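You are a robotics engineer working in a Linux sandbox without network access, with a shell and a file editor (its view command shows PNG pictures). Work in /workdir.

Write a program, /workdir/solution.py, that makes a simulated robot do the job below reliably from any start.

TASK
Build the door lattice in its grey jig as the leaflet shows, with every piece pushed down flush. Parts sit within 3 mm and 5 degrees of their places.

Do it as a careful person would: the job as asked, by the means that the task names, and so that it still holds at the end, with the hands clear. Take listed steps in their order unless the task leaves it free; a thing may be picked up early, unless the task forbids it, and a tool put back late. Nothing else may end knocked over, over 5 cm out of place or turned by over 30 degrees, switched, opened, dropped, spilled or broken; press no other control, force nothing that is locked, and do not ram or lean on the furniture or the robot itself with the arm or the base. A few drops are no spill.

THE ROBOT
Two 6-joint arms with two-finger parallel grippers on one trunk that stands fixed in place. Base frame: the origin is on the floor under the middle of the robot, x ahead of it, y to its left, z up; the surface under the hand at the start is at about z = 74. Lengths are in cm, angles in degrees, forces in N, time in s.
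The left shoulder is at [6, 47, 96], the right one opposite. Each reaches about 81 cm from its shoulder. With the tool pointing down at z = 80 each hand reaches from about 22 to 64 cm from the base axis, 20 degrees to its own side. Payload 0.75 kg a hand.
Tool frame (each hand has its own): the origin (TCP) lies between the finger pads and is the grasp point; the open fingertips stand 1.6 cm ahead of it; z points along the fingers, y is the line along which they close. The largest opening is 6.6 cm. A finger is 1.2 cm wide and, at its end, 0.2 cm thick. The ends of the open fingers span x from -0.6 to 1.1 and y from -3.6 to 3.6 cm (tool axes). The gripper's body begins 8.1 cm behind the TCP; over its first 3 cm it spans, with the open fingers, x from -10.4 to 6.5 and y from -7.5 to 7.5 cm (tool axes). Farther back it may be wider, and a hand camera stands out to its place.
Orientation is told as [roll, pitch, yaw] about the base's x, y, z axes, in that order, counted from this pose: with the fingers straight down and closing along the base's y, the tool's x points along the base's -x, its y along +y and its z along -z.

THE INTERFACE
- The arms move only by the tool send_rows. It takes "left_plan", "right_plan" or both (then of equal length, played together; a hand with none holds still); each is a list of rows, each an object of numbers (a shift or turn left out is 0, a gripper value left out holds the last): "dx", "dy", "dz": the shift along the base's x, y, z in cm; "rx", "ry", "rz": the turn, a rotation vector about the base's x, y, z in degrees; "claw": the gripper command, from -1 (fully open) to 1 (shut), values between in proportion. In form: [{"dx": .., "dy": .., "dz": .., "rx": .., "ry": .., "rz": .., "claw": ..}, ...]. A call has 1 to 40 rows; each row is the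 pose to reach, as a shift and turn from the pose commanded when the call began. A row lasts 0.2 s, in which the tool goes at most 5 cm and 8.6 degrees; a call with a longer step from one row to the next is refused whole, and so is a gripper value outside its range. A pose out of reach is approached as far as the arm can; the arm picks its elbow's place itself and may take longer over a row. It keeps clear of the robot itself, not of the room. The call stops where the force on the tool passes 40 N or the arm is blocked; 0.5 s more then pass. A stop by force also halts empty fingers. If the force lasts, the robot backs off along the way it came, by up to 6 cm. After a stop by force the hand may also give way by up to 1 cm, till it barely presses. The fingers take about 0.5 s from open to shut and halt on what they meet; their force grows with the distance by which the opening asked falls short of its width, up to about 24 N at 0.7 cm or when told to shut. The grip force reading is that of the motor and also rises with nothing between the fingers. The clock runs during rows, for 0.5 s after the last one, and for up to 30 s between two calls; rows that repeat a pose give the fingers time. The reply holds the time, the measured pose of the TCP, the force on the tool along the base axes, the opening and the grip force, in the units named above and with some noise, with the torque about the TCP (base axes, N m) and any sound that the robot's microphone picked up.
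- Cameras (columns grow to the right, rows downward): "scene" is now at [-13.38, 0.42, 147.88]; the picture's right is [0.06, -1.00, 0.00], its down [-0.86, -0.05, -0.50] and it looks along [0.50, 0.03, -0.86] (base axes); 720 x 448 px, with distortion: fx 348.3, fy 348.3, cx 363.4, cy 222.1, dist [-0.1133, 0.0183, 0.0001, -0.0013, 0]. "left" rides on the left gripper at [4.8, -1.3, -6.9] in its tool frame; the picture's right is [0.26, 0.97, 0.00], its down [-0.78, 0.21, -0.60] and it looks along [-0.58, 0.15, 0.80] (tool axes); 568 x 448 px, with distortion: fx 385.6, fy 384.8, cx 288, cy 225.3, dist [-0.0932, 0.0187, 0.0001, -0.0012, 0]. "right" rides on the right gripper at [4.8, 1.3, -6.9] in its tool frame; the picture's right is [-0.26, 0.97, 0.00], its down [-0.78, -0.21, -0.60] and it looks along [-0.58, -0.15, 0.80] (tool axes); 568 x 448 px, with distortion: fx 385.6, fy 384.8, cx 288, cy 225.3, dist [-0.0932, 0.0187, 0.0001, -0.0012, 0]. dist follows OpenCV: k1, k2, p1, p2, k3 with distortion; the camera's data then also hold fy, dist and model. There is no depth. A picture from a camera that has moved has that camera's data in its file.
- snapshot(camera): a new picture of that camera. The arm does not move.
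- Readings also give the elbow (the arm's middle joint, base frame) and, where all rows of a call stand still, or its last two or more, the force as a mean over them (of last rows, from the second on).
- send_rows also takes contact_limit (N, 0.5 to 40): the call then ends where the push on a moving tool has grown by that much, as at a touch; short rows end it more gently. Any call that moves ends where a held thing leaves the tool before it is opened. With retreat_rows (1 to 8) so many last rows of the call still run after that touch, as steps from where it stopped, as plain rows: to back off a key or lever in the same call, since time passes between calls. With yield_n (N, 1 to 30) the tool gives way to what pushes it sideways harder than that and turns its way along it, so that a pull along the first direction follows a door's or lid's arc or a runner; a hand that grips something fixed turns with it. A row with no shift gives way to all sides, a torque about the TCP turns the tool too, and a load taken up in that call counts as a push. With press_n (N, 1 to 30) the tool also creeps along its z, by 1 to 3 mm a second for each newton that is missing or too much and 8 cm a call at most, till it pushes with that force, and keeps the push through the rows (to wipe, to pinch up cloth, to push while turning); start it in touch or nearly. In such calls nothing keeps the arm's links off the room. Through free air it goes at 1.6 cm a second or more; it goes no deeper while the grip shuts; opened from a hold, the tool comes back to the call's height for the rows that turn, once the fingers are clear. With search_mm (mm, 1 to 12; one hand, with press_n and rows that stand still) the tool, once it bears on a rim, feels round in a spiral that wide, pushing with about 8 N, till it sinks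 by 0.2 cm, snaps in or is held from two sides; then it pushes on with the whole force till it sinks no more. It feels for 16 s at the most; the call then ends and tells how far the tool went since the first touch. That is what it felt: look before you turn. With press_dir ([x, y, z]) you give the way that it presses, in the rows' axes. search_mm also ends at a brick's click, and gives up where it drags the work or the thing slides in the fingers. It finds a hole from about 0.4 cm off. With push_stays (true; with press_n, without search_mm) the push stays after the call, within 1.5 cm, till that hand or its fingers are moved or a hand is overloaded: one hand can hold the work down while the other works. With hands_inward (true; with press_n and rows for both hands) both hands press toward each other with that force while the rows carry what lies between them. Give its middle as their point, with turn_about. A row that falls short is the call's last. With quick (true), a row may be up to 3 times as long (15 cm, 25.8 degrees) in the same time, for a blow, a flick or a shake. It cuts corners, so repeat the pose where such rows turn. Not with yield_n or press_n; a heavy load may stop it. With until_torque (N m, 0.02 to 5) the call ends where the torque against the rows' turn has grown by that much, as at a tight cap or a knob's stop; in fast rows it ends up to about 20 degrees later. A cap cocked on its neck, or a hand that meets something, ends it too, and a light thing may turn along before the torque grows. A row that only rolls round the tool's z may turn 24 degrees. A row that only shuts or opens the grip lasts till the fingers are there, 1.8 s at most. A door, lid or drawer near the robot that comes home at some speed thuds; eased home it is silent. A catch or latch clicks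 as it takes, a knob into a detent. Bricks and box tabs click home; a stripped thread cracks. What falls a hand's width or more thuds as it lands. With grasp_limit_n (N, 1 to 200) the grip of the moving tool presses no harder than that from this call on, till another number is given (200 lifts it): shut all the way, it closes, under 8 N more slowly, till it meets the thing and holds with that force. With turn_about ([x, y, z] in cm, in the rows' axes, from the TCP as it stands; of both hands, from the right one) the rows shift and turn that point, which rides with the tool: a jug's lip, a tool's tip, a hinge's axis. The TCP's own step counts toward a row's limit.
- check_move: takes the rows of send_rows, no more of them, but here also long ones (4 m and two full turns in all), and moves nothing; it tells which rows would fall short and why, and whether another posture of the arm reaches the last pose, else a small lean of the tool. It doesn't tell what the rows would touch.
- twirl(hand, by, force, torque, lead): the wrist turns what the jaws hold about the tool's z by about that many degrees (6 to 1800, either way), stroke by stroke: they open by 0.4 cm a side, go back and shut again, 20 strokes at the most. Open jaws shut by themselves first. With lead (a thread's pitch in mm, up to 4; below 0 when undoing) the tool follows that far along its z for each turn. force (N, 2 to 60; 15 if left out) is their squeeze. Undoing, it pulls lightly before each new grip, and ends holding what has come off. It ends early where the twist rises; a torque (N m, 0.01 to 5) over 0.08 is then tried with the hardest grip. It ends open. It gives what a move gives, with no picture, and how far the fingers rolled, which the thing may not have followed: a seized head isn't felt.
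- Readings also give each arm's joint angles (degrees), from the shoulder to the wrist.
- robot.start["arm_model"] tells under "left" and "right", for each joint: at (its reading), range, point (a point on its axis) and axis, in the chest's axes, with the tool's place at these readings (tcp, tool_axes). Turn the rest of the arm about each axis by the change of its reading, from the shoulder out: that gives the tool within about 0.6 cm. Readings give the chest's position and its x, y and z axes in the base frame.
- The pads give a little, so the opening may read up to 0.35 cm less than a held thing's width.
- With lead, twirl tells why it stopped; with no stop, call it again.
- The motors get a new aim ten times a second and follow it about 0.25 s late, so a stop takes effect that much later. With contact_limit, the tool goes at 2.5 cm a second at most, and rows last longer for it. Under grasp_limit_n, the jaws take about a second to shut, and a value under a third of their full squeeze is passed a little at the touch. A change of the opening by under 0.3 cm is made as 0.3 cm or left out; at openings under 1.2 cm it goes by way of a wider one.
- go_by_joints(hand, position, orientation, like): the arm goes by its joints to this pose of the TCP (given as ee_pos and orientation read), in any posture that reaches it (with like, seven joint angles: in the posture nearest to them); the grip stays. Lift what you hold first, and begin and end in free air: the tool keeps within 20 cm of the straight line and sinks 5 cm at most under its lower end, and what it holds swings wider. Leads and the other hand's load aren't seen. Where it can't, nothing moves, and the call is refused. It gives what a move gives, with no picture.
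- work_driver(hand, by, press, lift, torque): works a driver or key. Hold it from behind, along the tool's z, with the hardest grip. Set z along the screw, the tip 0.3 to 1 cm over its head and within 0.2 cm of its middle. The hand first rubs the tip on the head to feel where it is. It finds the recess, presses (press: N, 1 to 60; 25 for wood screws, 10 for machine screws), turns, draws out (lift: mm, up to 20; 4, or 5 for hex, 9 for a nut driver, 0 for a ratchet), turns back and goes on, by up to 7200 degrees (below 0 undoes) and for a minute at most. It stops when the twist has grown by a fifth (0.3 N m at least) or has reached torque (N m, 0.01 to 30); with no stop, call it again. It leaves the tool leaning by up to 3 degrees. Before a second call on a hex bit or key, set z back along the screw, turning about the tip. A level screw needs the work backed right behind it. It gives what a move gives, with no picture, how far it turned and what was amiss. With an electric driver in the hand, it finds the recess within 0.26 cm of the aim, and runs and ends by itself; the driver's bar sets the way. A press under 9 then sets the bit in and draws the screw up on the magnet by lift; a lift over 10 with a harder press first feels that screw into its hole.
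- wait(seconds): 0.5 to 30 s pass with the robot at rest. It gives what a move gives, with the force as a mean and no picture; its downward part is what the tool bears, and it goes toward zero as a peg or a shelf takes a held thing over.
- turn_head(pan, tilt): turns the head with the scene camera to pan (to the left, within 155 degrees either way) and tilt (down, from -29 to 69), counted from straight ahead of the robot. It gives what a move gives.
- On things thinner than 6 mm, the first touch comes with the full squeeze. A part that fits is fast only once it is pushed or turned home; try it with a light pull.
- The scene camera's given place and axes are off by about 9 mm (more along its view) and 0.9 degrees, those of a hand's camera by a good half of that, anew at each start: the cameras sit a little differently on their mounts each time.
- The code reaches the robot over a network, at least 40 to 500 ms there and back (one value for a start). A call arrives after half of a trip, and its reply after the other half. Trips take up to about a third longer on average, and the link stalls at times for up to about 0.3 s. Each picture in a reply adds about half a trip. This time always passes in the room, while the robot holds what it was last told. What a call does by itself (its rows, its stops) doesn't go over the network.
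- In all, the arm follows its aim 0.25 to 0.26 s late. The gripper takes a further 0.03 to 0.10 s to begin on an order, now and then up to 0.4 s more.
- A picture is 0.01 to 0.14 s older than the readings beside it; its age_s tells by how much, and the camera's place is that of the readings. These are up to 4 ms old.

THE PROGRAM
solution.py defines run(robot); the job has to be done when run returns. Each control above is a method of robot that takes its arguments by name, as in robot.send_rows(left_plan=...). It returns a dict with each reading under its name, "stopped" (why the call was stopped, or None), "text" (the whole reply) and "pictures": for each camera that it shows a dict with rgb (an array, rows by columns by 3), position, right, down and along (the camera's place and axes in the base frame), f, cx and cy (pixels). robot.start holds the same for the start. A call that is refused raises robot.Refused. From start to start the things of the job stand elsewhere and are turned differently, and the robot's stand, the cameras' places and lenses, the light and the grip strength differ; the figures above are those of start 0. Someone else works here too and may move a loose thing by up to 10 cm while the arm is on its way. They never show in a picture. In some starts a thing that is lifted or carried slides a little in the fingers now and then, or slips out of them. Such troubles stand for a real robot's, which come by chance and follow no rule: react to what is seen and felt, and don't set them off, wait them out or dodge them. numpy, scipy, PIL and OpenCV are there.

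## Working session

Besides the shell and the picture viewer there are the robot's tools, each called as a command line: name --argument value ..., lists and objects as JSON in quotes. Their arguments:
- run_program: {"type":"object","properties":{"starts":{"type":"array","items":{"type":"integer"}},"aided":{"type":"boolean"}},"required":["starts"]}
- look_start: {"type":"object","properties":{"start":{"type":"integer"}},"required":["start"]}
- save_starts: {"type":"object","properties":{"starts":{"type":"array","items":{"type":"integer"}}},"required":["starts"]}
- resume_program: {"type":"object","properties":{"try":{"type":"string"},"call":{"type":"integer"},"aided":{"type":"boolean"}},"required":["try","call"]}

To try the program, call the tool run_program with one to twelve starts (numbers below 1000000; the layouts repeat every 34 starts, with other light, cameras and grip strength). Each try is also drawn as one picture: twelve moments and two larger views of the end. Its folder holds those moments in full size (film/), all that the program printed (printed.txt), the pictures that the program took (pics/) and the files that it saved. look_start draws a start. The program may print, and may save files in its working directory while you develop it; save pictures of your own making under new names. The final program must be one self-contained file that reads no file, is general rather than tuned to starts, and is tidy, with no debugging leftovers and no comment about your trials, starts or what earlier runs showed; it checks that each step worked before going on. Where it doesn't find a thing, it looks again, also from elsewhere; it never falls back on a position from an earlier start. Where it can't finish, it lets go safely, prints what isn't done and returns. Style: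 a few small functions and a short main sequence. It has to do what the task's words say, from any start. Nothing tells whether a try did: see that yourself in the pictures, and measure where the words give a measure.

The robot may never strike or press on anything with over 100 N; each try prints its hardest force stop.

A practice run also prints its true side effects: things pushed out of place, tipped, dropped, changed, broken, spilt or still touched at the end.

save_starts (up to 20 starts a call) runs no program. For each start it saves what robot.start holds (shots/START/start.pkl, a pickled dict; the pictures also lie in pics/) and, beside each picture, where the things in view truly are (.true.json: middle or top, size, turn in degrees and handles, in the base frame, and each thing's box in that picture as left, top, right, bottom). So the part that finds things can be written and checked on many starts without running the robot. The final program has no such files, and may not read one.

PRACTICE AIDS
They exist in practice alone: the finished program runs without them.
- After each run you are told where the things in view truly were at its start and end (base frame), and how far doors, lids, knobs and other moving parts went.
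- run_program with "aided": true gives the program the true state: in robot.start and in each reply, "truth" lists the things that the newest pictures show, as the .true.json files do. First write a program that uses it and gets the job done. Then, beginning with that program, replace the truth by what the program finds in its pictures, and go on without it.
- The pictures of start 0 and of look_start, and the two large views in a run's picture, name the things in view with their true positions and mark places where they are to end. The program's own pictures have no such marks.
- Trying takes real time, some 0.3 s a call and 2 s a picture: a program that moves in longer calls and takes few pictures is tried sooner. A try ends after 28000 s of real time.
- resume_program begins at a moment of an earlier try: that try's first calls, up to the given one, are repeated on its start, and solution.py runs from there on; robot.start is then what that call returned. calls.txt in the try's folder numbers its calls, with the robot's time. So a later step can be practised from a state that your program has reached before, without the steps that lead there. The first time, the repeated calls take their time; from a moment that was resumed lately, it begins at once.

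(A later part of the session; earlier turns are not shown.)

```bash
cd /workdir && for b in 6 7 8; do python3 dev/b5.py "bar $b" 061 062 | sed 's/x-\?0.0[0-9] //g; s/ |G//; s/S\[[^]]*\]//g; s/g[0-9]*:[0-9.]*//g' | cut -c1-200; done
```

```text
061_116 0   M[0.1/0.1 y0.04 r-1]
061_136 1  M[-0.9/-0.5 x-1.06 y25.05 r-5] M[-0.9/-0.5 x-1.06 y25.04 r-4] |G  M[0.8/0.8 y0.08 r-2] Pl0 M[0.0/0.0 y0.03 r-2]
061_141 1   M[0.6/0.6 y0.02 r-1] Pl0 M[0.0/0.0 y0.03 r-1]
061_142 1 ~   M[0.7/0.7 y0.00 r-1] Pl0 M[0.0/-0.0 y0.02 r-1]
061_145 4       M[0.8/1.1 y0.05 r-1] Pl0 M[0.2/1.1 y0.07 r-0] Pl-10 M[0.3/1.1 y0.09 r1] Pl5 M[0.1/1.1 y0.06 r2] Pl0 M[0.1/-0.0 y0.01 r2]
061_146 1   M[0.9/0.8 y-0.09 r-0] M[0.9/0.8 y-0.10 r-0] |G  M[0.6/0.7 y-0.02 r0] Pr0 M[0.0/0.0 y-0.02 r-1]
061_147 1 ~  M[0.7/0.8 y-0.03 r-3] Pl0 M[-0.0/0.0 y0.03 r-2]
061_148 1    M[0.8/0.7 y-0.05 r-2] Pl0 M[0.0/-0.0 y0.04 r1]
061_149 1 ~   M[0.8/0.8 y0.02 r-2] Pl0 M[0.0/0.1 y0.01 r-0]
061_150 1   M[0.7/0.7 y-0.01 r-1] Pl0 M[0.0/0.1 y0.03 r-2]
061_151 1   M[0.8/0.8 y-0.07 r-2] Pl0 M[0.0/-0.0 y0.03 r1]
061_152 1 ~~  M[0.6/0.7 y-0.04 r1] Pl0 M[0.1/0.0 y0.00 r-0]
062_146 1 ~      M[0.7/0.8 y0.08 r-0] Pr0 M[-0.0/-0.0 y-0.03 r2]
062_147 1    M[0.8/0.7 y0.04 r-1] Pl0 M[0.0/-0.0 y0.02 r-0]
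062_153 1   M[0.0/0.4 y-0.02 r-1] Pl0 M[-0.0/0.0 y0.02 r-1]
062_154 1 ~   M[0.8/0.7 y-0.01 r-2] Pl0 M[0.0/0.0 y0.02 r-1]
062_155 1    M[0.8/0.7 y0.02 r-1] Pl0 M[0.0/-0.0 y-0.02 r0]
062_170 1    M[0.7/0.7 y0.01 r-0] Pl0 M[0.0/0.0 y0.01 r-0]
062_171 2   M[0.8/0.8 y-0.02 r-4] Pl0 M[0.8/0.7 y0.01 r-2] Pl5 M[0.0/0.0 y0.01 r1]
062_172 0 
061_116 1  M[-1.2/-1.2 x-19.12 y-3.16 r-0] |G   M[0.9/0.6 y-0.09 r-1] Pr0 M[0.0/0.0 y0.01 r-1]
061_136 1  M[-1.2/-1.2 x-19.00 y-3.26 r-0] |G  M[0.8/0.7 y-0.11 r-1] Pr0 M[-0.0/-0.0 y0.01 r0]
061_141 2  M[-1.2/-1.2 x-19.01 y-3.20 r0] |G~~  M[1.3/0.2 y0.01 r-0] Pr10 M[0.0/0.5 y0.01 r-1] Pr-10 M[0.0/0.0 y-0.03 r-2]
061_142 1  M[-1.2/-1.2 x-18.83 y-3.08 r-0] |G  M[0.7/0.2 y0.04 r1] Pr9 M[0.0/-0.0 y0.01 r-1]
061_145 1  M[-1.2/-1.2 x-19.07 y-3.29 r0] |G   M[0.8/0.7 y-0.05 r-1] Pr0 M[0.1/0.0 y0.00 r-1]
061_146 0  M[-1.2/-1.2 x-19.10 y-3.15 r-0] |G   M[0.1/0.0 y-0.05 r-1]
061_147 1  M[-1.2/-1.2 x-19.15 y-3.24 r-0] |G  M[0.8/0.8 y-0.04 r-1] Pr0 M[-0.0/0.0 y0.01 r-1]
061_148 1  M[-1.2/-1.2 x-18.89 y-3.15 r0] |G   M[1.0/0.4 y0.04 r-1] Pr10 M[0.0/0.0 y0.01 r-1]
061_149 1  M[-1.2/-1.2 x-19.08 y-3.29 r0] |G  M[0.8/0.7 y-0.06 r-1] Pr0 M[0.0/0.1 y0.00 r-1]
061_150 1  M[-1.2/-1.2 x-19.07 y-3.13 r0] |G  M[0.8/0.8 y-0.01 r-3] Pr0 M[0.0/-0.0 y0.01 r-1]
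061_151 1  M[-1.2/-1.2 x-18.95 y-3.16 r-0] |G  M[0.8/0.7 y0.02 r-1] Pr0 M[0.0/0.0 y0.02 r-1]
061_152 1  M[-1.2/-1.2 x-18.95 y-3.28 r-0] |G  M[1.0/0.7 y-0.03 r0] Pr10 M[0.0/0.1 y-0.01 r-2]
062_146 1  M[-1.2/-1.2 x-18.94 y-3.27 r-0] |G  M[0.8/0.8 y-0.11 r-0] Pr0 M[0.1/0.0 y-0.02 r-1]
062_147 1  M[-1.2/-1.2 x-19.04 y-3.28 r0] |G  M[0.7/0.4 y0.01 r1] Pr9 M[0.0/0.0 y0.00 r-2]
062_153 1  M[-1.2/-1.2 x-18.92 y-3.19 r0] |G  M[0.7/0.7 y-0.03 r-1] Pr0 M[0.0/-0.0 y-0.01 r-0]
062_154 1  M[-1.2/-1.2 x-18.96 y-3.30 r-0] |G  M[0.4/0.4 y0.00 r1] Pr0 M[0.0/0.0 y0.01 r-1]
062_155 1  M[-1.2/-1.2 x-18.96 y-3.15 r0] |G   M[0.8/0.7 y-0.07 r-1] Pr0 M[0.0/0.0 y0.03 r-0]
062_170 1  M[-1.2/-1.2 x-19.03 y-3.24 r-0] |G   M[0.9/0.8 y0.07 r-2] Pr0 M[0.0/0.0 y-0.03 r-2]
062_171 1  M[-1.2/-1.2 x-18.95 y-3.23 r-0] |G  M[0.7/0.7 y0.00 r-1] Pr0 M[0.0/0.0 y0.01 r0]
062_172 0 
061_116 1  M[-1.2/-1.2 x-18.70 y-3.17 r0] |G M[-1.1/-0.5 x-11.99 y0.00 r1] M[-1.2/-1.2 x-18.63 y-1.52 r-0] M[-1.2/-1.2 x-18.63 y-1.56 r-0] |G M[-1.3/-1.2 x-18.82 y-2.24 r-0] M[-1.2/-1.2 x-18.85 y-2.23
061_136 1  M[-1.2/-1.2 x-19.22 y-3.14 r0] |G  M[0.4/0.4 y0.01 r1] Pr0 M[-0.0/-0.0 y-0.01 r0]
061_141 1  M[-1.2/-1.2 x-19.01 y-3.12 r0] |G~~  M[0.8/0.6 y0.01 r1] Pr0 M[0.1/0.0 y0.06 r2]
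061_142 0  M[-1.2/-1.2 x-19.07 y-3.03 r0] |G  M[0.1/0.1 y0.03 r1]
061_145 1  M[-1.2/-1.2 x-18.99 y-3.29 r0] |G~  M[0.8/0.7 y0.00 r1] Pr0 M[0.1/0.0 y0.03 r2]
061_146 1  M[-1.2/-1.2 x-19.21 y-3.22 r-0] |G  M[0.7/0.6 y0.03 r0] Pr0 M[0.1/-0.0 y0.01 r0]
061_147 1  M[-1.2/-1.2 x-19.23 y-3.24 r0] |G~~    M[0.8/0.8 y-0.01 r2] Pr0 M[-0.0/0.0 y0.05 r1]
061_148 1  M[-1.2/-1.2 x-19.01 y-3.27 r0] |G  M[0.8/0.7 y0.03 r1] Pr0 M[-0.0/-0.0 y0.05 r0]
061_149 1  M[-1.2/-1.2 x-18.96 y-3.28 r0] |G   M[0.8/0.7 y-0.01 r0] Pr0 M[0.0/0.0 y0.04 r1]
061_150 1  M[-1.2/-1.2 x-18.96 y-3.19 r0] |G~    M[0.8/0.7 y-0.02 r1] Pr0 M[0.0/-0.0 y-0.01 r0]
061_151 1  M[-1.2/-1.2 x-18.92 y-3.30 r0] |G  M[0.7/0.7 y0.02 r0] Pr0 M[0.1/0.0 y0.06 r1]
061_152 1  M[-1.2/-1.2 x-19.12 y-3.26 r0] |G   M[0.7/0.6 y-0.02 r0] Pr0 M[0.0/-0.0 y0.00 r1]
062_146 1  M[-1.2/-1.2 x-19.01 y-3.27 r0] |G  M[0.2/0.2 y0.02 r0] Pr0 M[-0.0/0.0 y0.04 r1]
062_147 1  M[1.8/-0.0 x-3.36 y25.09 r2] M[-0.7/-0.7 x-1.72 y28.84 r81] M[-0.8/-0.9 x-1.61 y28.87 r81] |G  M[0.8/0.7 y-0.03 r1] Pr0 M[0.0/-0.0 y0.04 r1]
062_153 1  M[-1.2/-1.2 x-18.96 y-3.27 r0] |G  M[0.7/0.6 y-0.01 r1] Pr0 M[-0.0/0.0 y0.02 r1]
062_154 1  M[-1.2/-1.2 x-19.01 y-3.15 r0] |G   M[0.7/0.6 y0.01 r1] Pr0 M[0.0/0.0 y0.04 r2]
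062_155 1  M[-1.2/-1.2 x-18.94 y-3.23 r-0] |G~  M[0.4/0.4 y0.02 r0] Pr0 M[0.0/-0.0 y0.02 r0]
062_170 1  M[-1.2/-1.2 x-19.09 y-3.26 r0] |G~   M[0.5/0.4 y0.06 r1] Pr0 M[0.1/0.0 y0.07 r2]
062_171 0  M[-1.2/-1.2 x-19.08 y-3.29 r0] |G   M[0.1/0.1 y0.06 r1]
062_172 0 
```

```bash
cd /workdir && grep -n 'RISEN\|POINT' runs/062_start147/dbg.txt | sed -n '24,70p' | cut -c1-120; awk '/^POINT ring 4 done/{c++} c>=1' runs/062_start147/dbg.txt | grep -v 'look\|settle' | sed 's/along=.*ahead=\[ *\([0-9.]*\).*\] -> /RUB \1 -> /' | cut -c1-150 | grep -v '^      #' | head -75
```

```text
566:POINT strip 1 done 803
581:POINT strip 2 held 818
665:POINT strip 2 done 928
673:POINT strip 3 held 937
687:POINT strip 3 held+ 957
731:POINT strip 3 done 1015
739:POINT strip 4 held 1024
787:POINT strip 4 done 1086
794:POINT strip 5 held 1094
809:POINT strip 5 held+ 1115
859:POINT strip 5 held++ 1173
912:POINT strip 5 done 1214
920:POINT strip 6 held 1223
950:POINT strip 6 done 1264
960:POINT strip 7 held 1275
989:POINT strip 7 done 1314
997:POINT strip 8 held 1323
1076:POINT strip 8 held+ 1414
1116:POINT strip 8 done 1469
1135:POINT ring 1 held 1493
1157:POINT ring 1 done 1522
1195:POINT ring 2 held 1573
1216:POINT ring 2 done 1601
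1235:POINT ring 3 held 1625
1314:POINT ring 3 held+ 1716
1334:POINT ring 3 done 1743
1360:POINT ring 4 held 1780
1382:POINT ring 4 done 1809
1425:RISEN strip 1 (np.float64(0.014531221893346246), array([-0.  ,  0.22]))
1442:RISEN strip 4 (np.float64(0.05335648805761997), array([0.03, 0.  ]))
1464:POINT strip 4 held+ 1859
1487:POINT strip 4 held++ 1894
1564:POINT strip 4 held+++ 1983
1644:POINT strip 4 held++++ 2075
1754:POINT strip 4 held+++++ 2179
1834:POINT strip 4 held++++++ 2271
1916:POINT strip 4 held+++++++ 2365
1996:POINT strip 4 held++++++++ 2457
2098:POINT strip 4 held+++++++++ 2553
2175:POINT strip 4 held++++++++++ 2642
2258:POINT strip 4 held+++++++++++ 2737
2338:POINT strip 4 held++++++++++++ 2829
2452:RISEN strip 4 (np.float64(14.986982773341936), array([-1.18, -1.19]))
2511:RISEN strip 4 (np.float64(14.984470253439989), array([-1.18, -1.19]))
POINT ring 4 done 1809
    measure bar 1 0.99 [-0.   -0.01 -0.    0.11  0.03 -0.02] [10.2  -0.   -0.11 -1.34 -1.28 89.96]
    measure bar 2 1.0 [ 0.01 -0.    0.02 -0.09  0.06  0.  ] [ 3.3   0.   -0.09 -1.19 -1.14 89.95]
    measure bar 3 1.0 [ 0.01  0.01 -0.02  0.09 -0.03  0.05] [-3.31  0.01 -0.08 -1.77 -1.85 90.06]
    measure bar 4 0.81 [ 0.01  0.03 -0.02 -0.43  0.06  0.01] [-10.24   0.    -0.13   1.62   1.48  90.05]
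    measure bar 5 0.99 [-0.01 -0.01 -0.01  0.04  0.1  -0.01] [-0.01 10.2  -0.08  1.   -0.    0.05]
    measure bar 6 0.99 [-0.01  0.01 -0.02 -0.04  0.06  0.04] [-0.01  3.31 -0.08  0.47 -0.07  0.05]
    measure bar 7 0.95 [-0.01 -0.   -0.01  0.13  0.1  -0.02] [-0.01 -3.31 -0.08  1.34 -0.05 -0.02]
    measure bar 8 0.97 [ 0.   -0.01 -0.01 -0.28  0.09  0.01] [  0.02 -10.23  -0.11  -1.51  -0.07  -0.03]
    measure strip 1 0.98 [ 0.01 -0.01  0.03 -0.56  0.9   0.16] [ 6.61  6.6   0.01 -1.94  0.87 45.11]
    measure strip 2 1.0 [ 0.    0.   -0.02  0.19  0.54  0.03] [  6.57  -6.63  -0.07   1.69  -0.31 -45.03]
    measure strip 3 0.98 [ 0.01 -0.    0.02 -0.92  0.51  0.07] [ -6.6    6.6   -0.04  -1.15  -1.67 135.08]
    measure strip 4 0.12 [ 0.01 -0.01  0.42 -0.03 -1.91  0.2 ] [  -6.57   -6.63    0.34   -2.69   -0.46 -134.73]
    measure strip 5 0.96 [-0.   -0.01  0.1   0.46 -0.8  -0.11] [  6.61   6.61   0.03   1.17   0.15 134.89]
    measure strip 6 0.88 [-0.    0.    0.03 -0.16 -0.28 -0.01] [ 6.6  -6.6  -0.07 -0.04 -0.33 44.99]
    measure strip 7 0.98 [-0.   -0.01 -0.    1.5   0.68  0.07] [  -6.6     6.61   -0.03    1.53   -1.44 -134.91]
    measure strip 8 0.87 [ 0.01 -0.03  0.01  1.02 -0.31 -0.39] [ -6.61  -6.62  -0.05   0.85  -0.7  -45.39]
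    measure ring 1 0.99 [ 0.01  0.01  0.03 -0.25 -0.05 -0.05] [ 6.6   0.01 -0.07 -0.22 -0.14 44.95]
    measure ring 2 1.0 [ 0.01  0.01  0.02 -0.46 -0.11 -0.  ] [-0.    6.61 -0.08 -0.39 -0.29 45.  ]
    measure ring 3 0.97 [-0.04 -0.01  0.   -0.43 -0.28 -0.02] [-0.02 -6.64 -0.08 -0.3  -0.44 44.98]
    measure ring 4 1.0 [-0.02  0.01 -0.   -0.37 -0.23 -0.19] [-6.63 -0.01 -0.08 -0.26 -0.37 44.81]
RISEN strip 1 (np.float64(0.014531221893346246), array([-0.  ,  0.22]))
    measure strip 1 0.99 [-0.   -0.01  0.1  -0.47  1.28  0.53] [ 6.6   6.59 -0.   -0.95  1.03 45.53]
   push strip 1 left [-0.8  0.   0.8] [-11.51 -42.97 -28.5 ] 26
      press 2 [ 0.06 -0.13  0.24]
      press 9 [ 0.02 -0.02  0.14]
      press 16 [ 0.01 -0.01  0.11]
      press 26 [-0.01  0.07  0.15]
      press 26 [0.01 0.05 0.15]
    measure strip 1 1.0 [ 0.01  0.01  0.01 -1.5  -0.07  0.18] [ 6.6   6.61 -0.09 -1.39 -0.66 45.17]
RISEN strip 4 (np.float64(0.05335648805761997), array([0.03, 0.  ]))
    measure strip 4 0.17 [-0.04  0.03  1.25 -0.74  1.56  0.3 ] [  -6.55   -6.6     1.15    1.48    1.64 -134.69]
    measure strip 4 0.19 [-0.64  0.26  1.48  1.69 -4.05 -0.04] [  -5.97   -6.33    1.38   -3.94   -3.97 -134.96]
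    measure strip 4 0.0 [-0.26  0.29 -0.64 -0.04 -7.01  1.09] [  -6.17   -6.65   -1.54   -8.24   -3.37 -133.66]
    seek strip 4 -6.6 -6.6 0.89 [ -9.95  -5.13   1.11   1.2    3.44 -63.67]
    measure strip 4 0.95 [ 0.18 -0.16 -0.12 90.83 -6.71 -1.73] [-10.02  -5.36   0.98  78.04 -53.52 -53.75]
strip 4 right (-90, -1.4, 0.0, 180, 0) [-19.   0.   3.] 1.6
    measure strip 4 0.99 [-0.    0.   -0.   -0.02  0.   -0.  ] [-10.02  -5.36   0.98  78.03 -53.51 -53.76]
      gripped 1.5 [-0.02  0.21 -0.08 -0.06 -0.23  0.11]
POINT strip 4 held+ 1859
    sight strip 4 0.97 [ 0.06 -0.    0.05 -0.02 -0.39  0.14] [-18.77   0.32   2.85  -0.13  68.82 165.77]
strip 4 left (0, 2.7, 0.0, 180, 0) [-20.    0.   -1.3] 6.1
      gripped 0.4 [-0.04  0.02 -0.04  0.09 -0.19 -0.31]
    sight strip 4 0.9 [ 0.07  0.    0.1  -0.01  0.2  -0.01] [-20.22   0.15   2.89   0.43  -0.43  89.66]
      go up=-0.15 -> [-0.03 -0.06  0.08 -0.06 -0.1   0.08] 0.08
strip 4 right (0, 1.0, 0.0, 180, 10) [-6.6 -6.6 -0.1] 1.2
    measure strip 4 1.0 [ 0.01 -0.02 -0.   -0.03 -0.02 -0.05] [-19.98   0.01  -1.3   -0.01  -0.04  89.95]
      gripped 0.44 [ 0.02  0.08 -0.18  0.16 -0.42  0.25]
POINT strip 4 held++ 1894
    sight strip 4 0.6 [-0.    0.    0.02  0.42 -0.19  0.07] [  -6.31   -6.9     2.59   -0.24   -0.76 -135.03]
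      go along=[0.1 0. ] up=[1.6  1.05] -> [-0.26  0.1   1.62 -0.06 -1.93  0.08] 1.65
      go up=1.5 down=2 -> [-0.26  0.08  1.61  0.03 -1.82  0.06] 1.64
      go up=1.49 down=2 -> [-0.27  0.08  1.61  0.13 -1.62  0.14] 1.63
      go RUB 1. -> [-0.36  0.05  1.62  0.12 -1.52  0.14] 1.64
      go up=1.49 down=2 -> [-0.34  0.06  1.61  0.03 -1.62  0.16] 1.63
      go RUB 1.5 -> [-0.31  0.03  1.61  0.14 -1.62  0.34] 1.63
      go up=1.48 down=2 -> [-0.31  0.04  1.61  0.04 -1.62  0.36] 1.63
      go RUB 2. -> [-0.33  0.02  1.61  0.14 -1.62  0.44] 1.63
      go up=1.48 down=2 -> [-0.32  0.02  1.6   0.13 -1.52  0.34] 1.62
      go RUB 2.2 -> [-0.22  0.1   1.62  0.25 -1.81  0.43] 1.65
      go up=1.55 ahead=0 left=0 down=0 -> [-0.11 -0.    1.61 -0.15 -2.03  0.18] 1.64
    sight strip 4 0.55 [-0.03  0.02  0.04  0.02 -1.9   0.05] [  -6.45   -6.43    1.56    0.09    0.08 -134.81]
      go along=[0.1 0. ] up=[1.6  1.05] -> [-0.16  0.06  1.71 -0.06 -2.22  0.05] 1.75
      go up=1.6 down=2 -> [-0.14  0.05  1.71 -0.05 -2.32  0.15] 1.75
      go up=1.6 down=2 -> [-0.13  0.06  1.71  0.14 -2.11  0.13] 1.74
      go RUB 1. -> [-0.19  0.06  1.73  0.04 -2.11  0.04] 1.76
      go up=1.61 down=2 -> [-0.17  0.06  1.69  0.03 -2.01 -0.06] 1.72
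      go RUB 1.5 -> [-0.23  0.09  1.7  -0.05 -1.91  0.34] 1.73
      go up=1.58 down=2 -> [-0.23  0.11  1.69  0.05 -1.91  0.33] 1.72
      go RUB 2. -> [-0.27  0.09  1.67  0.13 -1.71  0.22] 1.7
      go up=1.55 down=2 -> [-0.15  0.09  1.66  0.05 -2.11  0.24] 1.69
      go RUB 2.2 -> [-0.39  0.11  1.69  0.03 -1.41  0.33] 1.71
      go up=1.61 ahead=0 left=0 down=0 -> [-0.24  0.07  1.64  0.04 -1.81  0.33] 1.67
    sight strip 4 0.52 [ 0.03 -0.    0.12 -0.33 -2.35 -0.01] [  -6.41   -6.52    1.51    0.47    0.48 -134.58]
      go along=[0.1 0. ] up=[1.6  1.05] -> [-0.27  0.03  1.56 -0.03 -2.01  0.27] 1.59
```

```bash
cd /workdir && sed -n '739,790p;989,1120p' runs/062_start147/dbg.txt | grep -v 'look\|settle' | sed 's/along=.*ahead=\[ *\([0-9.]*\).*\] -> /RUB \1 -> /' | cut -c1-150 | grep -v 'RUB\|down=2'; cat dev/s2.py
```

```text
POINT strip 4 held 1024
    sight strip 4 0.62 [-0.1   0.    0.05  0.03 -0.13  0.07] [  -6.77   -6.47    2.56   -0.42   -0.42 -134.59]
      # 85 call 1031
      go along=[0.1 0. ] up=[1.6  1.05] -> [-0.06  0.01  1.28  0.05 -2.45  0.04] 1.33
      go up=1.18 ahead=0 left=0 down=0 -> [-0.07  0.02  1.22 -0.05 -2.45  0.04] 1.27
    sight strip 4 0.64 [-0.01  0.01  0.    0.01 -0.6  -0.09] [  -6.57   -6.58    1.16   -2.1    -0.5  -134.88]
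      # 86 call 1044
    measure strip 4 0.99 [-0.05  0.04  1.24  2.23 -1.85  0.11] [  -6.54   -6.59    1.14   -1.09   -3.53 -134.85]
      # 87 call 1052
   push strip 4 right [0.8 0.  0.8] [0. 0. 0.] 26
      press 2 [0.11 0.12 1.29]
      press 9 [0.07 0.08 1.27]
      press 16 [0.01 0.04 1.22]
      press 26 [-0.06 -0.09  0.73]
      press 26 [-0.09 -0.16  0.29]
    measure strip 4 0.93 [-0.01  0.05  0.37 -2.26  5.4  -0.71] [  -6.56   -6.63    0.27    5.27    5.31 -135.56]
      # 88 call 1070
   push strip 4 right [-2.2  0.   0.8] [ 1.31 -9.94 14.96] 28
      press 2 [0.02 0.13 0.5 ]
      press 9 [0.03 0.05 0.47]
      press 16 [-0.03  0.02  0.35]
      press 28 [-0.14 -0.03  0.03]
    measure strip 4 0.99 [-0.01  0.04  0.02 -0.03 -0.11  0.06] [  -6.56   -6.63   -0.08   -0.14   -0.02 -134.94]
      # 89 call 1086
POINT strip 4 done 1086
strip 5 right (0, 1.0, 0.0, 180, 10) [-20.    0.   -1.3] 8.8
    measure strip 5 0.9 [ 0.03  0.    0.   -0.01 -0.01 -0.03] [  4.33 -17.6   -1.    -0.01  -0.01  -0.03]
POINT strip 7 done 1314
strip 8 right (0, 1.0, 0.0, 180, 0) [-6.6 -6.6 -0.1] 1.7
    measure strip 8 0.94 [ 0.01  0.01 -0.    0.01 -0.02 -0.03] [  4.31 -28.37  -1.     0.01  -0.02  -0.03]
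      # 127 call 1318
      gripped 0.42 [ 0.06  0.05 -0.11 -0.3  -0.33  0.29]
POINT strip 8 held 1323
    sight strip 8 0.48 [ 0.15  0.08 -0.71  0.56  5.39  0.82] [ -6.93  -6.21   3.31   7.13  -2.   134.72]
      # 128 call 1330
      go along=[0.1 0. ] up=[1.6  1.05] -> [ 0.07 -0.17  1.83 -0.38 -2.16  0.23] 1.85
      go up=1.66 ahead=0 left=0 down=0 -> [ 0.07 -0.11  1.75 -0.08 -2.15  0.31] 1.78
    sight strip 8 0.62 [-0.03  0.02 -0.05  0.03 -2.45  0.09] [ -6.64  -6.45   1.7   -0.25   0.13 135.24]
      # 129 call 1346
      go along=[0.1 0. ] up=[1.6  1.05] -> [ 0.11 -0.14  1.74 -0.56 -2.16  0.28] 1.76
      go up=1.61 ahead=0 left=0 down=0 -> [ 0.12 -0.08  1.69 -0.16 -2.13  0.58] 1.72
    sight strip 8 0.67 [-0.17  0.03 -0.03  0.04 -2.15  0.11] [ -6.57  -6.52   1.65   0.05  -0.03 135.37]
      # 130 call 1364
      go along=[0.1 0. ] up=[1.6  1.05] -> [ 0.08 -0.14  1.77 -0.19 -2.12  0.19] 1.8
      go up=1.66 ahead=0 left=0 down=0 -> [ 0.07 -0.11  1.75  0.11 -2.1   0.3 ] 1.77
    sight strip 8 0.73 [-0.19  0.03  0.05  0.08 -2.03  0.08] [ -6.51  -6.53   1.56   0.15  -0.28 135.09]
      # 131 call 1383
   hold down left -3.3 5 [-26.11 -34.03 -71.75]
      press 2 [0.06 0.1  0.16]
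      press 9 [0.1  0.05 0.12]
      press 22 [0.11 0.01 0.12]
    sight strip 8 0.58 [-0.28  0.    0.48 -0.32 -6.25 -1.08] [ -19.81    0.13    2.36    6.73    3.22 -133.47]
      # 132 call 1400
      go up=-0.15 -> [-0.05 -0.01  0.04  0.06 -0.25  0.08] 0.05
strip 8 right (0, 1.0, 0.0, 0, 0) [-6.6 -6.6 -0.1] 1.6
    measure strip 8 1.0 [-0.01 -0.03 -0.    0.02 -0.01 -0.04] [ -20.02    0.03   -1.3     0.     -0.02 -135.04]
      # 133 call 1410
      gripped 0.44 [-0.07  0.05 -0.41 -0.07 -0.56  0.13]
POINT strip 8 held+ 1414
    sight strip 8 0.55 [-0.05 -0.01  0.03  0.05 -0.42  0.01] [ -6.69  -6.87   2.54  -0.45   0.15 -45.08]
      # 134 call 1421
      go along=[0.1 0. ] up=[1.6  1.05] -> [ 0.05  0.02  1.31  0.21 -1.79  0.27] 1.34
      go up=0.85 ahead=0 left=0 down=0 -> [ 0.04  0.    0.63  0.13 -2.09  0.35] 0.66
    sight strip 8 0.7 [ 0.    0.05 -0.12 -0.17 -1.71  0.08] [ -6.54  -6.56   0.53  -1.2   -3.67 -44.7 ]
      # 135 call 1429
    measure strip 8 0.93 [-0.    0.03  0.57  1.28 -3.5   0.18] [ -6.58  -6.58   0.47  -0.16  -3.82 -44.8 ]
      # 136 call 1438
   push strip 8 right [2.2 0.  0.8] [0. 0. 0.] 26
      press 2 [ 0.18 -0.09  0.55]
      press 9 [ 0.27 -0.04  0.47]
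      press 16 [-0.03 -0.25  0.08]
    measure strip 8 0.9 [ 0.01 -0.02  0.15  1.72  2.19 -0.67] [ -6.61  -6.63   0.05   2.49   1.4  -45.66]
      # 137 call 1454
   push strip 8 right [-2.2  0.   0.8] [0. 0. 0.] 28
      press 2 [0.   0.07 0.24]
      press 9 [0.   0.09 0.24]
      press 16 [-0.01  0.09  0.02]
    measure strip 8 0.89 [ 0.07 -0.02  0.04  1.95 -0.51 -0.69] [ -6.56  -6.66  -0.06   1.65  -1.25 -45.69]
      # 138 call 1469
POINT strip 8 done 1469
    measure ring 1 0.25 [ -1.33  -0.62  -0.09 -14.84 -11.39  -5.85] [ -1.33 -35.62  -0.99 -14.84 -11.39  -5.85]
      # 139 call 1475
# s2.py half scale cols run:k:view[:raw] ... : crops around the measured piece, with its outline
exec(open('/workdir/dev/util.py').read())
ims=[];C={}; half,scale=int(sys.argv[1]),int(sys.argv[2])
for a in sys.argv[4:]:
    run,k,i,*raw=a.split(':')
    if run not in C: C[run]=load(run)
    vs,th=seen_views(C[run][0],C[run][4][int(k)]); v=vs[int(i)]
    im=overlay(v,th,[len(th)-1],scale,False,dots=not raw)
    u=(v.pixels(carry(inv(v.at),th[-1][1][:3,3]))*scale).astype(int); h=half*scale
    im=cv2.copyMakeBorder(im,h,h,h,h,0); u=np.clip(u,0,np.array(im.shape[1::-1])-2*h-1)
    im=np.ascontiguousarray(im[u[1]:u[1]+2*h,u[0]:u[0]+2*h][::-1,::-1]); cv2.putText(im,a[4:],(5,20),0,0.6,(0,255,255),2); ims.append(im)
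mont(ims,int(sys.argv[3]),'/workdir/tmp/s.png')
```

```bash
cd /workdir && python3 dev/s2.py 110 2 3 062_start147:128:0 062_start147:128:1 062_start147:129:0 062_start147:129:1 062_start147:131:0:r 062_start147:131:1:r 062_start147:132:1 062_start147:134:0:r 062_start147:136:0:r
```

```text
(no output)
```

View /workdir/tmp/s.png

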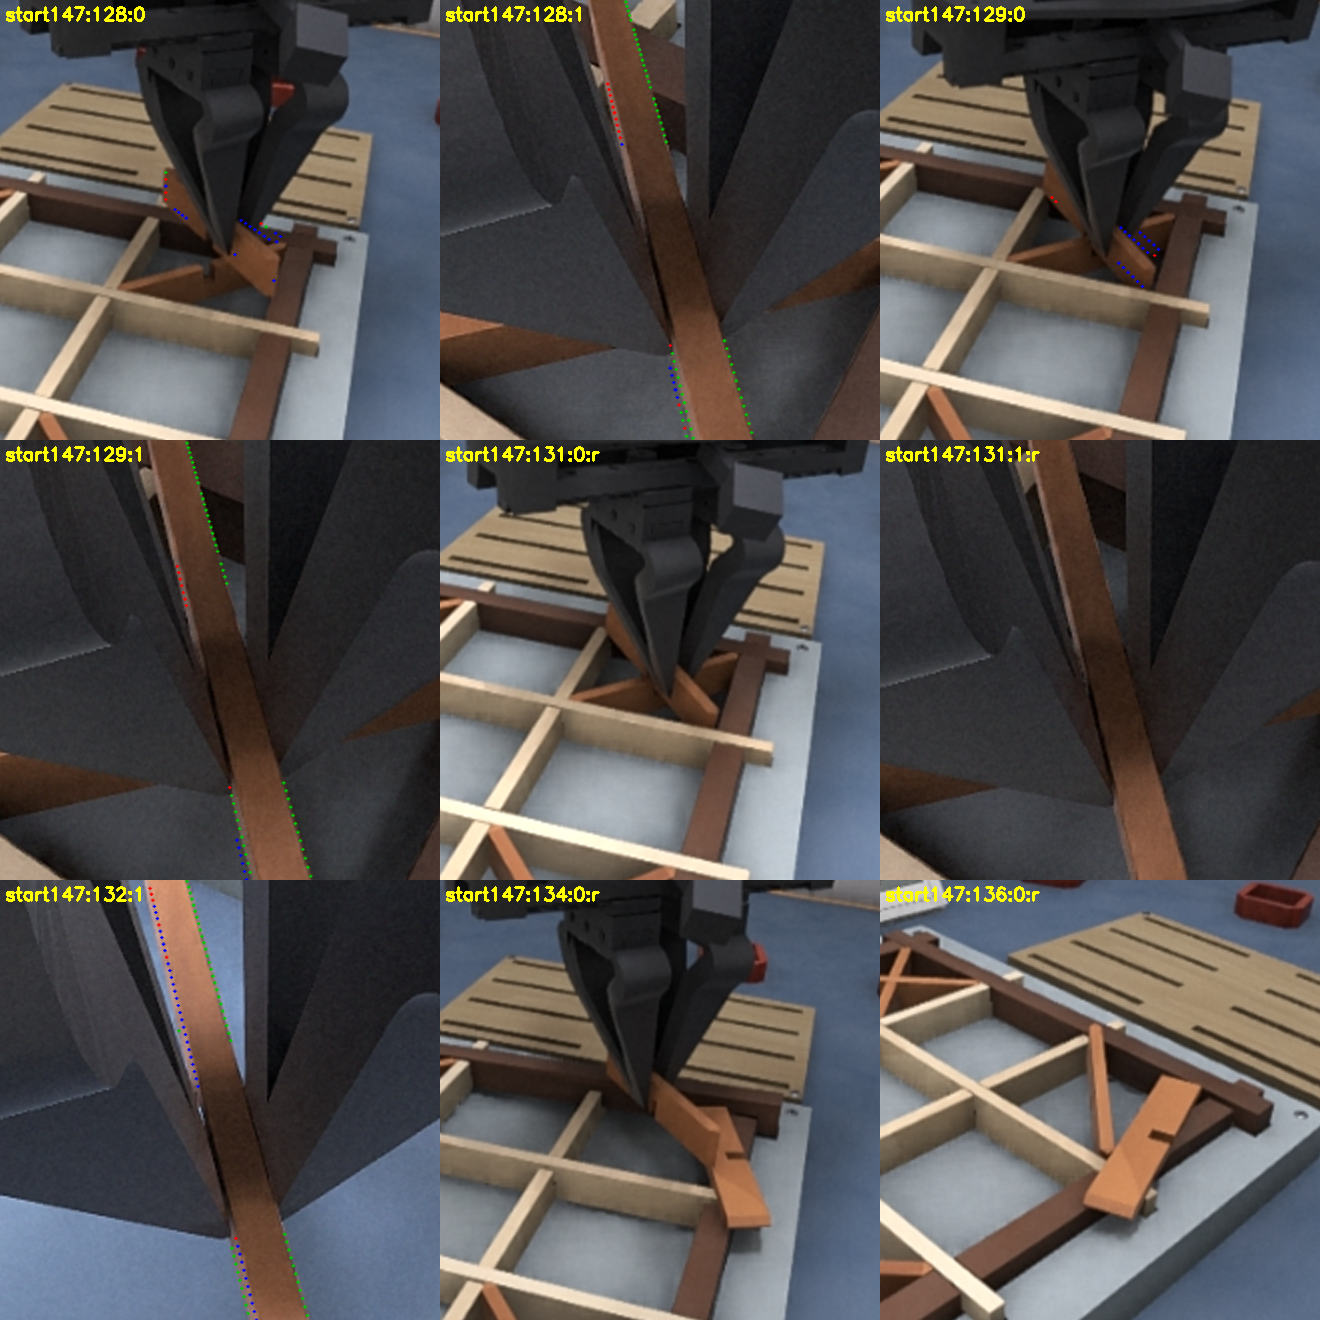

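```bash
cd /workdir && cat src/20_vision.py
```

```text
# ------------------------------------------------------------------------------------ seeing

UNSEEN = 0.25
HUE_BOOST = 3.0 * np.eye(3) - 2.0 / 3


class View:
    """A picture, with the pose that the robot reads for its camera and the pose found for it."""

    def __init__(self, picture):
        self.rgb = picture['rgb']
        self.image = cv2.GaussianBlur(self.rgb.astype(np.float32), (0, 0), 0.7)
        self.focus = np.array([picture['f'], picture.get('fy', picture['f'])], float)
        self.centre = np.array([picture['cx'], picture['cy']], float)
        self.dist = np.array(picture.get('dist', np.zeros(5)), float)
        self.read = frame(np.c_[picture['right'], picture['down'], picture['along']], picture['position'])
        self.at = self.read
        self.shades = []

    def pixels(self, points):
        """Pixels of points that are given in the camera's frame."""
        depth = np.maximum(points[..., 2], 1e-2)
        x, y = points[..., 0] / depth, points[..., 1] / depth
        k1, k2, p1, p2, _ = self.dist
        r2 = np.minimum(x * x + y * y, 2.5)
        radial = 1 + r2 * (k1 + k2 * r2)
        return np.stack([x * radial + 2 * p1 * x * y + p2 * (r2 + 2 * x * x),
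                         y * radial + 2 * p2 * x * y + p1 * (r2 + 2 * y * y)], -1) * self.focus + self.centre

    def rays(self, step):
        """The rays (x, y, 1) of every so many pixels."""
        uv = np.stack(np.meshgrid(*(np.arange(0.0, size, step) for size in self.rgb.shape[1::-1])), -1)
        matrix = np.r_[np.c_[np.diag(self.focus), self.centre], [[0, 0, 1]]]
        return cv2.convertPointsToHomogeneous(cv2.undistortPoints(uv.reshape(-1, 1, 2), matrix, self.dist))[:, 0]

    def slid(self, at, level):
        """A pose, slid along the line of sight to another level."""
        sight = (at - self.at)[:3, 3]
        return pose(*sight * (level - at[2, 3]) / sight[2]) @ at

    def from_above(self, xs, ys, z):
        """The picture as it falls on a level grid; black where the camera does not see it."""
        x, y = np.meshgrid(xs, ys, indexing='ij')
        uv = self.pixels(carry(inv(self.at), np.stack([x, y, np.full_like(x, z)], -1))).astype(np.float32)
        return cv2.remap(self.image, uv, None, cv2.INTER_LINEAR)


def lookup(image, uv):
    return cv2.remap(image, uv.astype(np.float32), None, cv2.INTER_LINEAR, borderMode=cv2.BORDER_REPLICATE)


def cast(things, camera, rays):
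    """For rays (x, y, 1) in the camera's frame: the depth, the expected colour and the thing they meet."""
    depth, colour, owner = np.full(len(rays), 1e4), np.zeros((len(rays), 3)), np.full(len(rays), -1)
    for index, (shape, at) in enumerate(things):
        local = inv(camera) @ at
        eye = inv(local)[:3, 3]
        for block, (normals, offsets) in zip(shape.blocks, shape.planes):
            corners = carry(local, block).reshape(-1, 3)
            near = np.arange(len(rays) if corners[:, 2].max() > 0 else 0)
            if corners[:, 2].min() > 0.1:
                flat = corners[:, :2] / corners[:, 2:]
                (x0, y0), (x1, y1) = flat.min(0), flat.max(0)
                near = np.flatnonzero((rays[:, 0] > x0) & (rays[:, 0] < x1) & (rays[:, 1] > y0) & (rays[:, 1] < y1))
            if not len(near):
                continue
            slope = rays[near] @ local[:3, :3] @ normals.T + 1e-12
            reach = (offsets - normals @ eye) / slope
            entry = np.where(slope < 0, reach, -1e9)
            enter, leave = entry.max(1), np.where(slope > 0, reach, 1e9).min(1)
            hit = (enter > 0) & (enter < leave) & (enter < depth[near])
            light = 0.5 + 0.5 * np.clip(normals @ at[2, :3], -0.5, 1)
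            depth[near[hit]], owner[near[hit]] = enter[hit], index
            colour[near[hit]] = shape.colour * light[entry.argmax(1)[hit], None]
    return depth, colour, owner


def edge_points(view, shape, at, spacing):
    """Points along the edges of a shape that fall inside the picture, and the edges' directions."""
    local = inv(view.at) @ at
    start, run = shape.edges[:, 0], shape.edges[:, 1] - shape.edges[:, 0]
    distance = np.maximum(norm(carry(local, start + run / 2), axis=1), 8)
    counts = np.clip(np.round(norm(run, axis=1) / distance * view.focus[0] / spacing), 1, 150).astype(int)
    counts[norm(run, axis=1) > 80] = 0
    edge = np.repeat(np.arange(len(run)), counts)
    share = (np.arange(len(edge)) - np.repeat(np.cumsum(counts) - counts, counts) + 0.5) / counts[edge]
    points = start[edge] + run[edge] * share[:, None]
    seen = carry(local, points)
    uv = view.pixels(seen)
    inside = ((seen[:, 2] > 1) & (norm(seen[:, :2], axis=1) < 1.4 * seen[:, 2]) &
              (uv > 4).all(1) & (uv < np.array(view.rgb.shape[1::-1]) - 5).all(1))
    return points[inside], seen[inside], unit(run[edge[inside]]) @ local[:3, :3].T


class Outline:
    """The points on the edges of things that should show in a view, and the colour step across each."""

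    def __init__(self, view, things, wanted=None, spacing=5.0):
        wanted = range(len(things)) if wanted is None else wanted
        parts = [edge_points(view, *things[i], spacing) for i in wanted]
        owner = np.repeat(wanted, [len(part[0]) for part in parts])
        points, seen, along = (np.concatenate(column) for column in zip(*parts))
        across = np.cross(unit(seen), along)
        side = unit(across) * norm(seen, axis=1, keepdims=True) / view.focus[0]
        rays = np.concatenate([seen + step * side for step in (-2, -0.05, 0.05, 2, -4, 4)])
        depth, colour, met = cast(things + view.shades, view.at, rays / rays[:, 2:])
        depth, colour, met = depth.reshape(6, -1), colour.reshape(6, -1, 3), met.reshape(6, -1)
        front, size = np.where(depth[1] < depth[2], met[1], met[2]), norm(colour[2] - colour[1], axis=1)
        shows = ((np.abs(np.minimum(depth[1], depth[2]) - seen[:, 2]) < 0.04) & (front == owner) &
                 (met[:4] < len(things)).all(0) & (norm(across, axis=1) > 0.15))
        stands_out = ((size > 25) & (norm(colour[[0, 3]] - colour[1:3], axis=2) < 1).all(0) &
                      (norm(colour[4:] - colour[1:3], axis=2) < 2 * size).all(0))
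        good = shows & stands_out
        self.view, self.owner, self.points = view, owner[good], points[good]
        self.step = unit((colour[2] - colour[1])[good] @ HUE_BOOST) @ HUE_BOOST
        self.uv = view.pixels(seen[good])
        tangent = unit(view.pixels(seen[good] + 0.01 * along[good]) - self.uv)
        normal = tangent[:, ::-1] * [1, -1]
        self.normal = normal * np.sign(((view.pixels(seen[good] + side[good]) - self.uv) * normal).sum(1))[:, None]
        self.world = np.zeros_like(self.points)
        for i in wanted:
            self.world[self.owner == i] = carry(things[i][1], self.points[self.owner == i])

    def match(self, reach):
        """Looks across each point, up to reach pixels, for the expected colour step."""
        self.found, self.weight = self.uv, np.zeros(len(self.uv))
        if not len(self.uv):
            return self
        offsets = np.arange(-reach - 1, reach + 1.01, 0.5)
        line = self.uv[:, None] + offsets[:, None] * self.normal[:, None]
        tangent = (self.normal[:, ::-1] * [1, -1])[:, None]
        profile = sum(lookup(self.view.image, line + k * tangent) for k in (-1, 0, 1)) / 3
        rise = ((profile[:, 2:] - profile[:, :-2]) * self.step[:, None]).sum(2)
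        offsets = offsets[1:-1]
        best = (rise * np.exp(-0.5 * (offsets / (reach + 0.5)) ** 2))[:, 1:-1].argmax(1) + 1
        before, peak, after = (rise[np.arange(len(rise)), best + k] for k in (-1, 0, 1))
        fine = 0.5 * (before - after) / np.minimum(before - 2 * peak + after, -1e-6)
        self.found = self.uv + (offsets[best] + 0.5 * np.clip(fine, -1, 1))[:, None] * self.normal
        self.weight = np.where((peak > 6) & (np.abs(fine) < 1), np.minimum(peak / 25, 1), 0)
        return self

    def misses(self, seen):
        """By how many pixels points in the camera's frame miss the edges that were found."""
        return ((self.view.pixels(seen) - self.found) * self.normal).sum(1)

    def hits(self):
        return (self.weight > 0) & (np.abs(((self.uv - self.found) * self.normal).sum(1)) < 1.0)

    def contrast(self, uv, blur):
        """How well the picture bears out the colour steps, for many sets of pixels at once."""
        image = cv2.GaussianBlur(self.view.image, (0, 0), blur)
        gap = 1.2 * blur * self.normal
        rise = ((lookup(image, uv + gap) - lookup(image, uv - gap)) * self.step).sum(-1)
        return np.tanh(rise / 50).sum(-1)


def scatter(points, steps):
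    """Copies of the points, each copy moved by one row of steps."""
    turns = Rotation.from_rotvec(steps[:, 3:], degrees=True).as_matrix()
    return points @ turns.transpose(0, 2, 1) + steps[:, None, :3]


def evolve(score, spread, rounds=6, crowd=1500):
    """The step of six numbers that scores best, by random search in a narrowing cloud."""
    random = np.random.default_rng(0)
    spread = np.array(spread, float)
    steps = random.normal(size=(crowd, 6)) * spread
    steps[0] = 0
    for k in range(rounds):
        elite = steps[np.argsort(-score(steps, 0.7 ** k))[:crowd // 40]]
        offspring = np.repeat(elite, 19, 0)
        steps = np.r_[elite, offspring + random.normal(size=offspring.shape) * spread * 0.3 * 0.62 ** k]
    return elite[0]


def search_camera(view, things, spread, blur=6.0):
    """Moves the view's camera, from far off, to where the things fit the picture best."""
    outline = Outline(view, things, spacing=18)
    seen = carry(inv(view.at), outline.world)
    step = evolve(lambda steps, k: outline.contrast(view.pixels(scatter(seen, steps)), max(blur * k, 1)), spread)
    view.at = view.at @ inv(pose(*step))


def solve(residuals, spread, so_far, scale):
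    """Robust Gauss-Newton steps, with each unknown held near -so_far by its spread."""
    x = np.zeros(len(spread))
    r = residuals(x)
    J = np.stack([(residuals(x + 1e-3 * e) - r) / 1e-3 for e in np.eye(len(x))], 1)
    hold = (0.5 / spread) ** 2
    for _ in range(8):
        weight = 1 / (1 + ((r + J @ x) / scale) ** 2)
        x = -np.linalg.solve(J.T @ (J * weight[:, None]) + np.diag(hold), J.T @ (weight * r) + hold * so_far)
    return x


def fit_camera(view, things, spread=(0.1,) * 3 + (0.2,) * 3, reaches=(4, 2)):
    """Refines the view's camera on the edges of the things; gives the share of them that it finds."""
    so_far = np.zeros(6)
    for reach in reaches:
        outline = Outline(view, things).match(reach)
        seen = carry(inv(view.at), outline.world)
        step = solve(lambda x: outline.weight * outline.misses(carry(pose(*x), seen)),
                     np.array(spread), so_far, max(reach / 5, 0.4))
        view.at, so_far = view.at @ inv(pose(*step)), so_far + step
    hits = (outline.weight > 0) & (np.abs(outline.misses(carry(pose(*step), seen))) < 0.7)
    return hits.sum() / max(len(hits), 100)


def search_shape(views, things, shape, at, spread, blur=0.25):
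    """The pose, within about spread of the given one, at which a shape fits the pictures best."""
    outlines = [Outline(view, things + [(shape, at)], [len(things)], spacing=8) for view in views]
    outlines = [outline for outline in outlines if len(outline.uv)]

    def score(steps, k):
        total = -((steps / spread) ** 2).sum(1)
        for o in outlines:
            local = inv(o.view.at) @ at
            size = o.view.focus[0] / max(norm(local[:3, 3]), 8)
            total += o.contrast(o.view.pixels(carry(local, scatter(o.points, steps))), max(blur * size * k, 0.8))
        return total

    return at @ pose(*evolve(score, spread))


def fit_shape(views, things, shape, at, spread=(0.3,) * 3 + (3.0,) * 3, reaches=(6, 3, 2)):
    """Refines the pose of a shape on its edges; gives it with the share of them that it finds."""
    so_far = np.zeros(6)
    for reach in reaches:
        outlines = [Outline(view, things + [(shape, at)], [len(things)], 3).match(reach) for view in views]

        def misses(x):
            return np.concatenate([o.misses(carry(inv(o.view.at) @ at @ pose(*x), o.points)) for o in outlines])

        weight = np.concatenate([o.weight for o in outlines])
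        step = solve(lambda x: weight * misses(x), np.array(spread) / 3, so_far, max(reach / 5, 0.5))
        hits = (weight > 0) & (np.abs(misses(step)) < 1.0)
        at, so_far = at @ pose(*step), so_far + step
    return at, hits.sum() / max(len(hits), 40)


def locate(views, things, shape, guesses, spread, possible=lambda at: True):
    """The best possible fit of a shape near any of the guessed poses, and the share of its edges that show there."""
    fits = []
    for at in guesses:
        for scale in (1, 0.4) if max(spread[:3]) > 0.45 else (1,):
            at = search_shape(views, things, shape, at, scale * np.array(spread), 0.6 * scale * max(spread[:3]))
        at, share = fit_shape(views, things, shape, at, spread, (3, 2, 2))
        fits.append((at, share * possible(at)))
    return max(fits, key=lambda fit: fit[1])


def tints(colours):
    """Colours as a brightness and two hues, in units that just tell the things here apart."""
    r, g, b = np.moveaxis(np.log(colours + 8), -1, 0)
    return np.stack([(r + g + b) / 1.5, (r - g) / 0.1, (g - b) / 0.1], -1)


def evidence(view, things, kind):
    """A map at half size of where a view shows the colour of a kind of piece, though no known thing has it there."""
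    def unlike(colour):
        return np.min([norm(seen - tints(np.multiply(colour, light)), axis=2) for light in (0.3, 0.5, 0.75, 1)], 0)

    rays, seen = view.rays(2), tints(view.image[::2, ::2])
    depth, expected, owner = cast(things + view.shades, view.at, rays)
    x, y, _ = carry(view.at, rays * depth[:, None]).T
    on_mat = (x > -33) & (x < (35 if kind == 'ring' else 14.5)) & (y > -59) & (y < 44)
    known, expected = ((owner < len(things)) & on_mat).reshape(seen.shape[:2]), tints(expected).reshape(seen.shape)
    seen -= np.median((seen - expected)[known], 0) if known.any() else 0
    rivals = [norm(seen - np.roll(expected, (i, j), (0, 1)), axis=2) for i in (-1, 0, 1) for j in (-1, 0, 1)]
    rivals.append(unlike(COLOUR['strip' if kind == 'ring' else 'ring']))
    found = np.clip(np.min(rivals, 0) - unlike(COLOUR[kind]), 0, 1).astype(np.float32)
    return np.where(known, cv2.morphologyEx(found, cv2.MORPH_OPEN, np.ones((2, 2))), np.float32(UNSEEN))


def search_colour(views, maps, points, at, spread):
    """The pose, within about spread of the given one, at which most of the points fall on evidence; and their share."""
    def score(steps, k):
        total = -0.003 * ((steps / spread) ** 2).sum(1)
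        for view, found in zip(views, maps):
            uv = view.pixels(carry(inv(view.at) @ at, scatter(points, steps))).astype(np.float32) / 2
            blurred = cv2.GaussianBlur(found, (0, 0), max(5 * k, 1.5))
            total += cv2.remap(blurred, uv, None, cv2.INTER_LINEAR, borderValue=UNSEEN).mean(1)
        return total / len(views)

    step = evolve(score, spread, rounds=10, crowd=16000)
    return at @ pose(*step), score(step[None], 0)[0]
```

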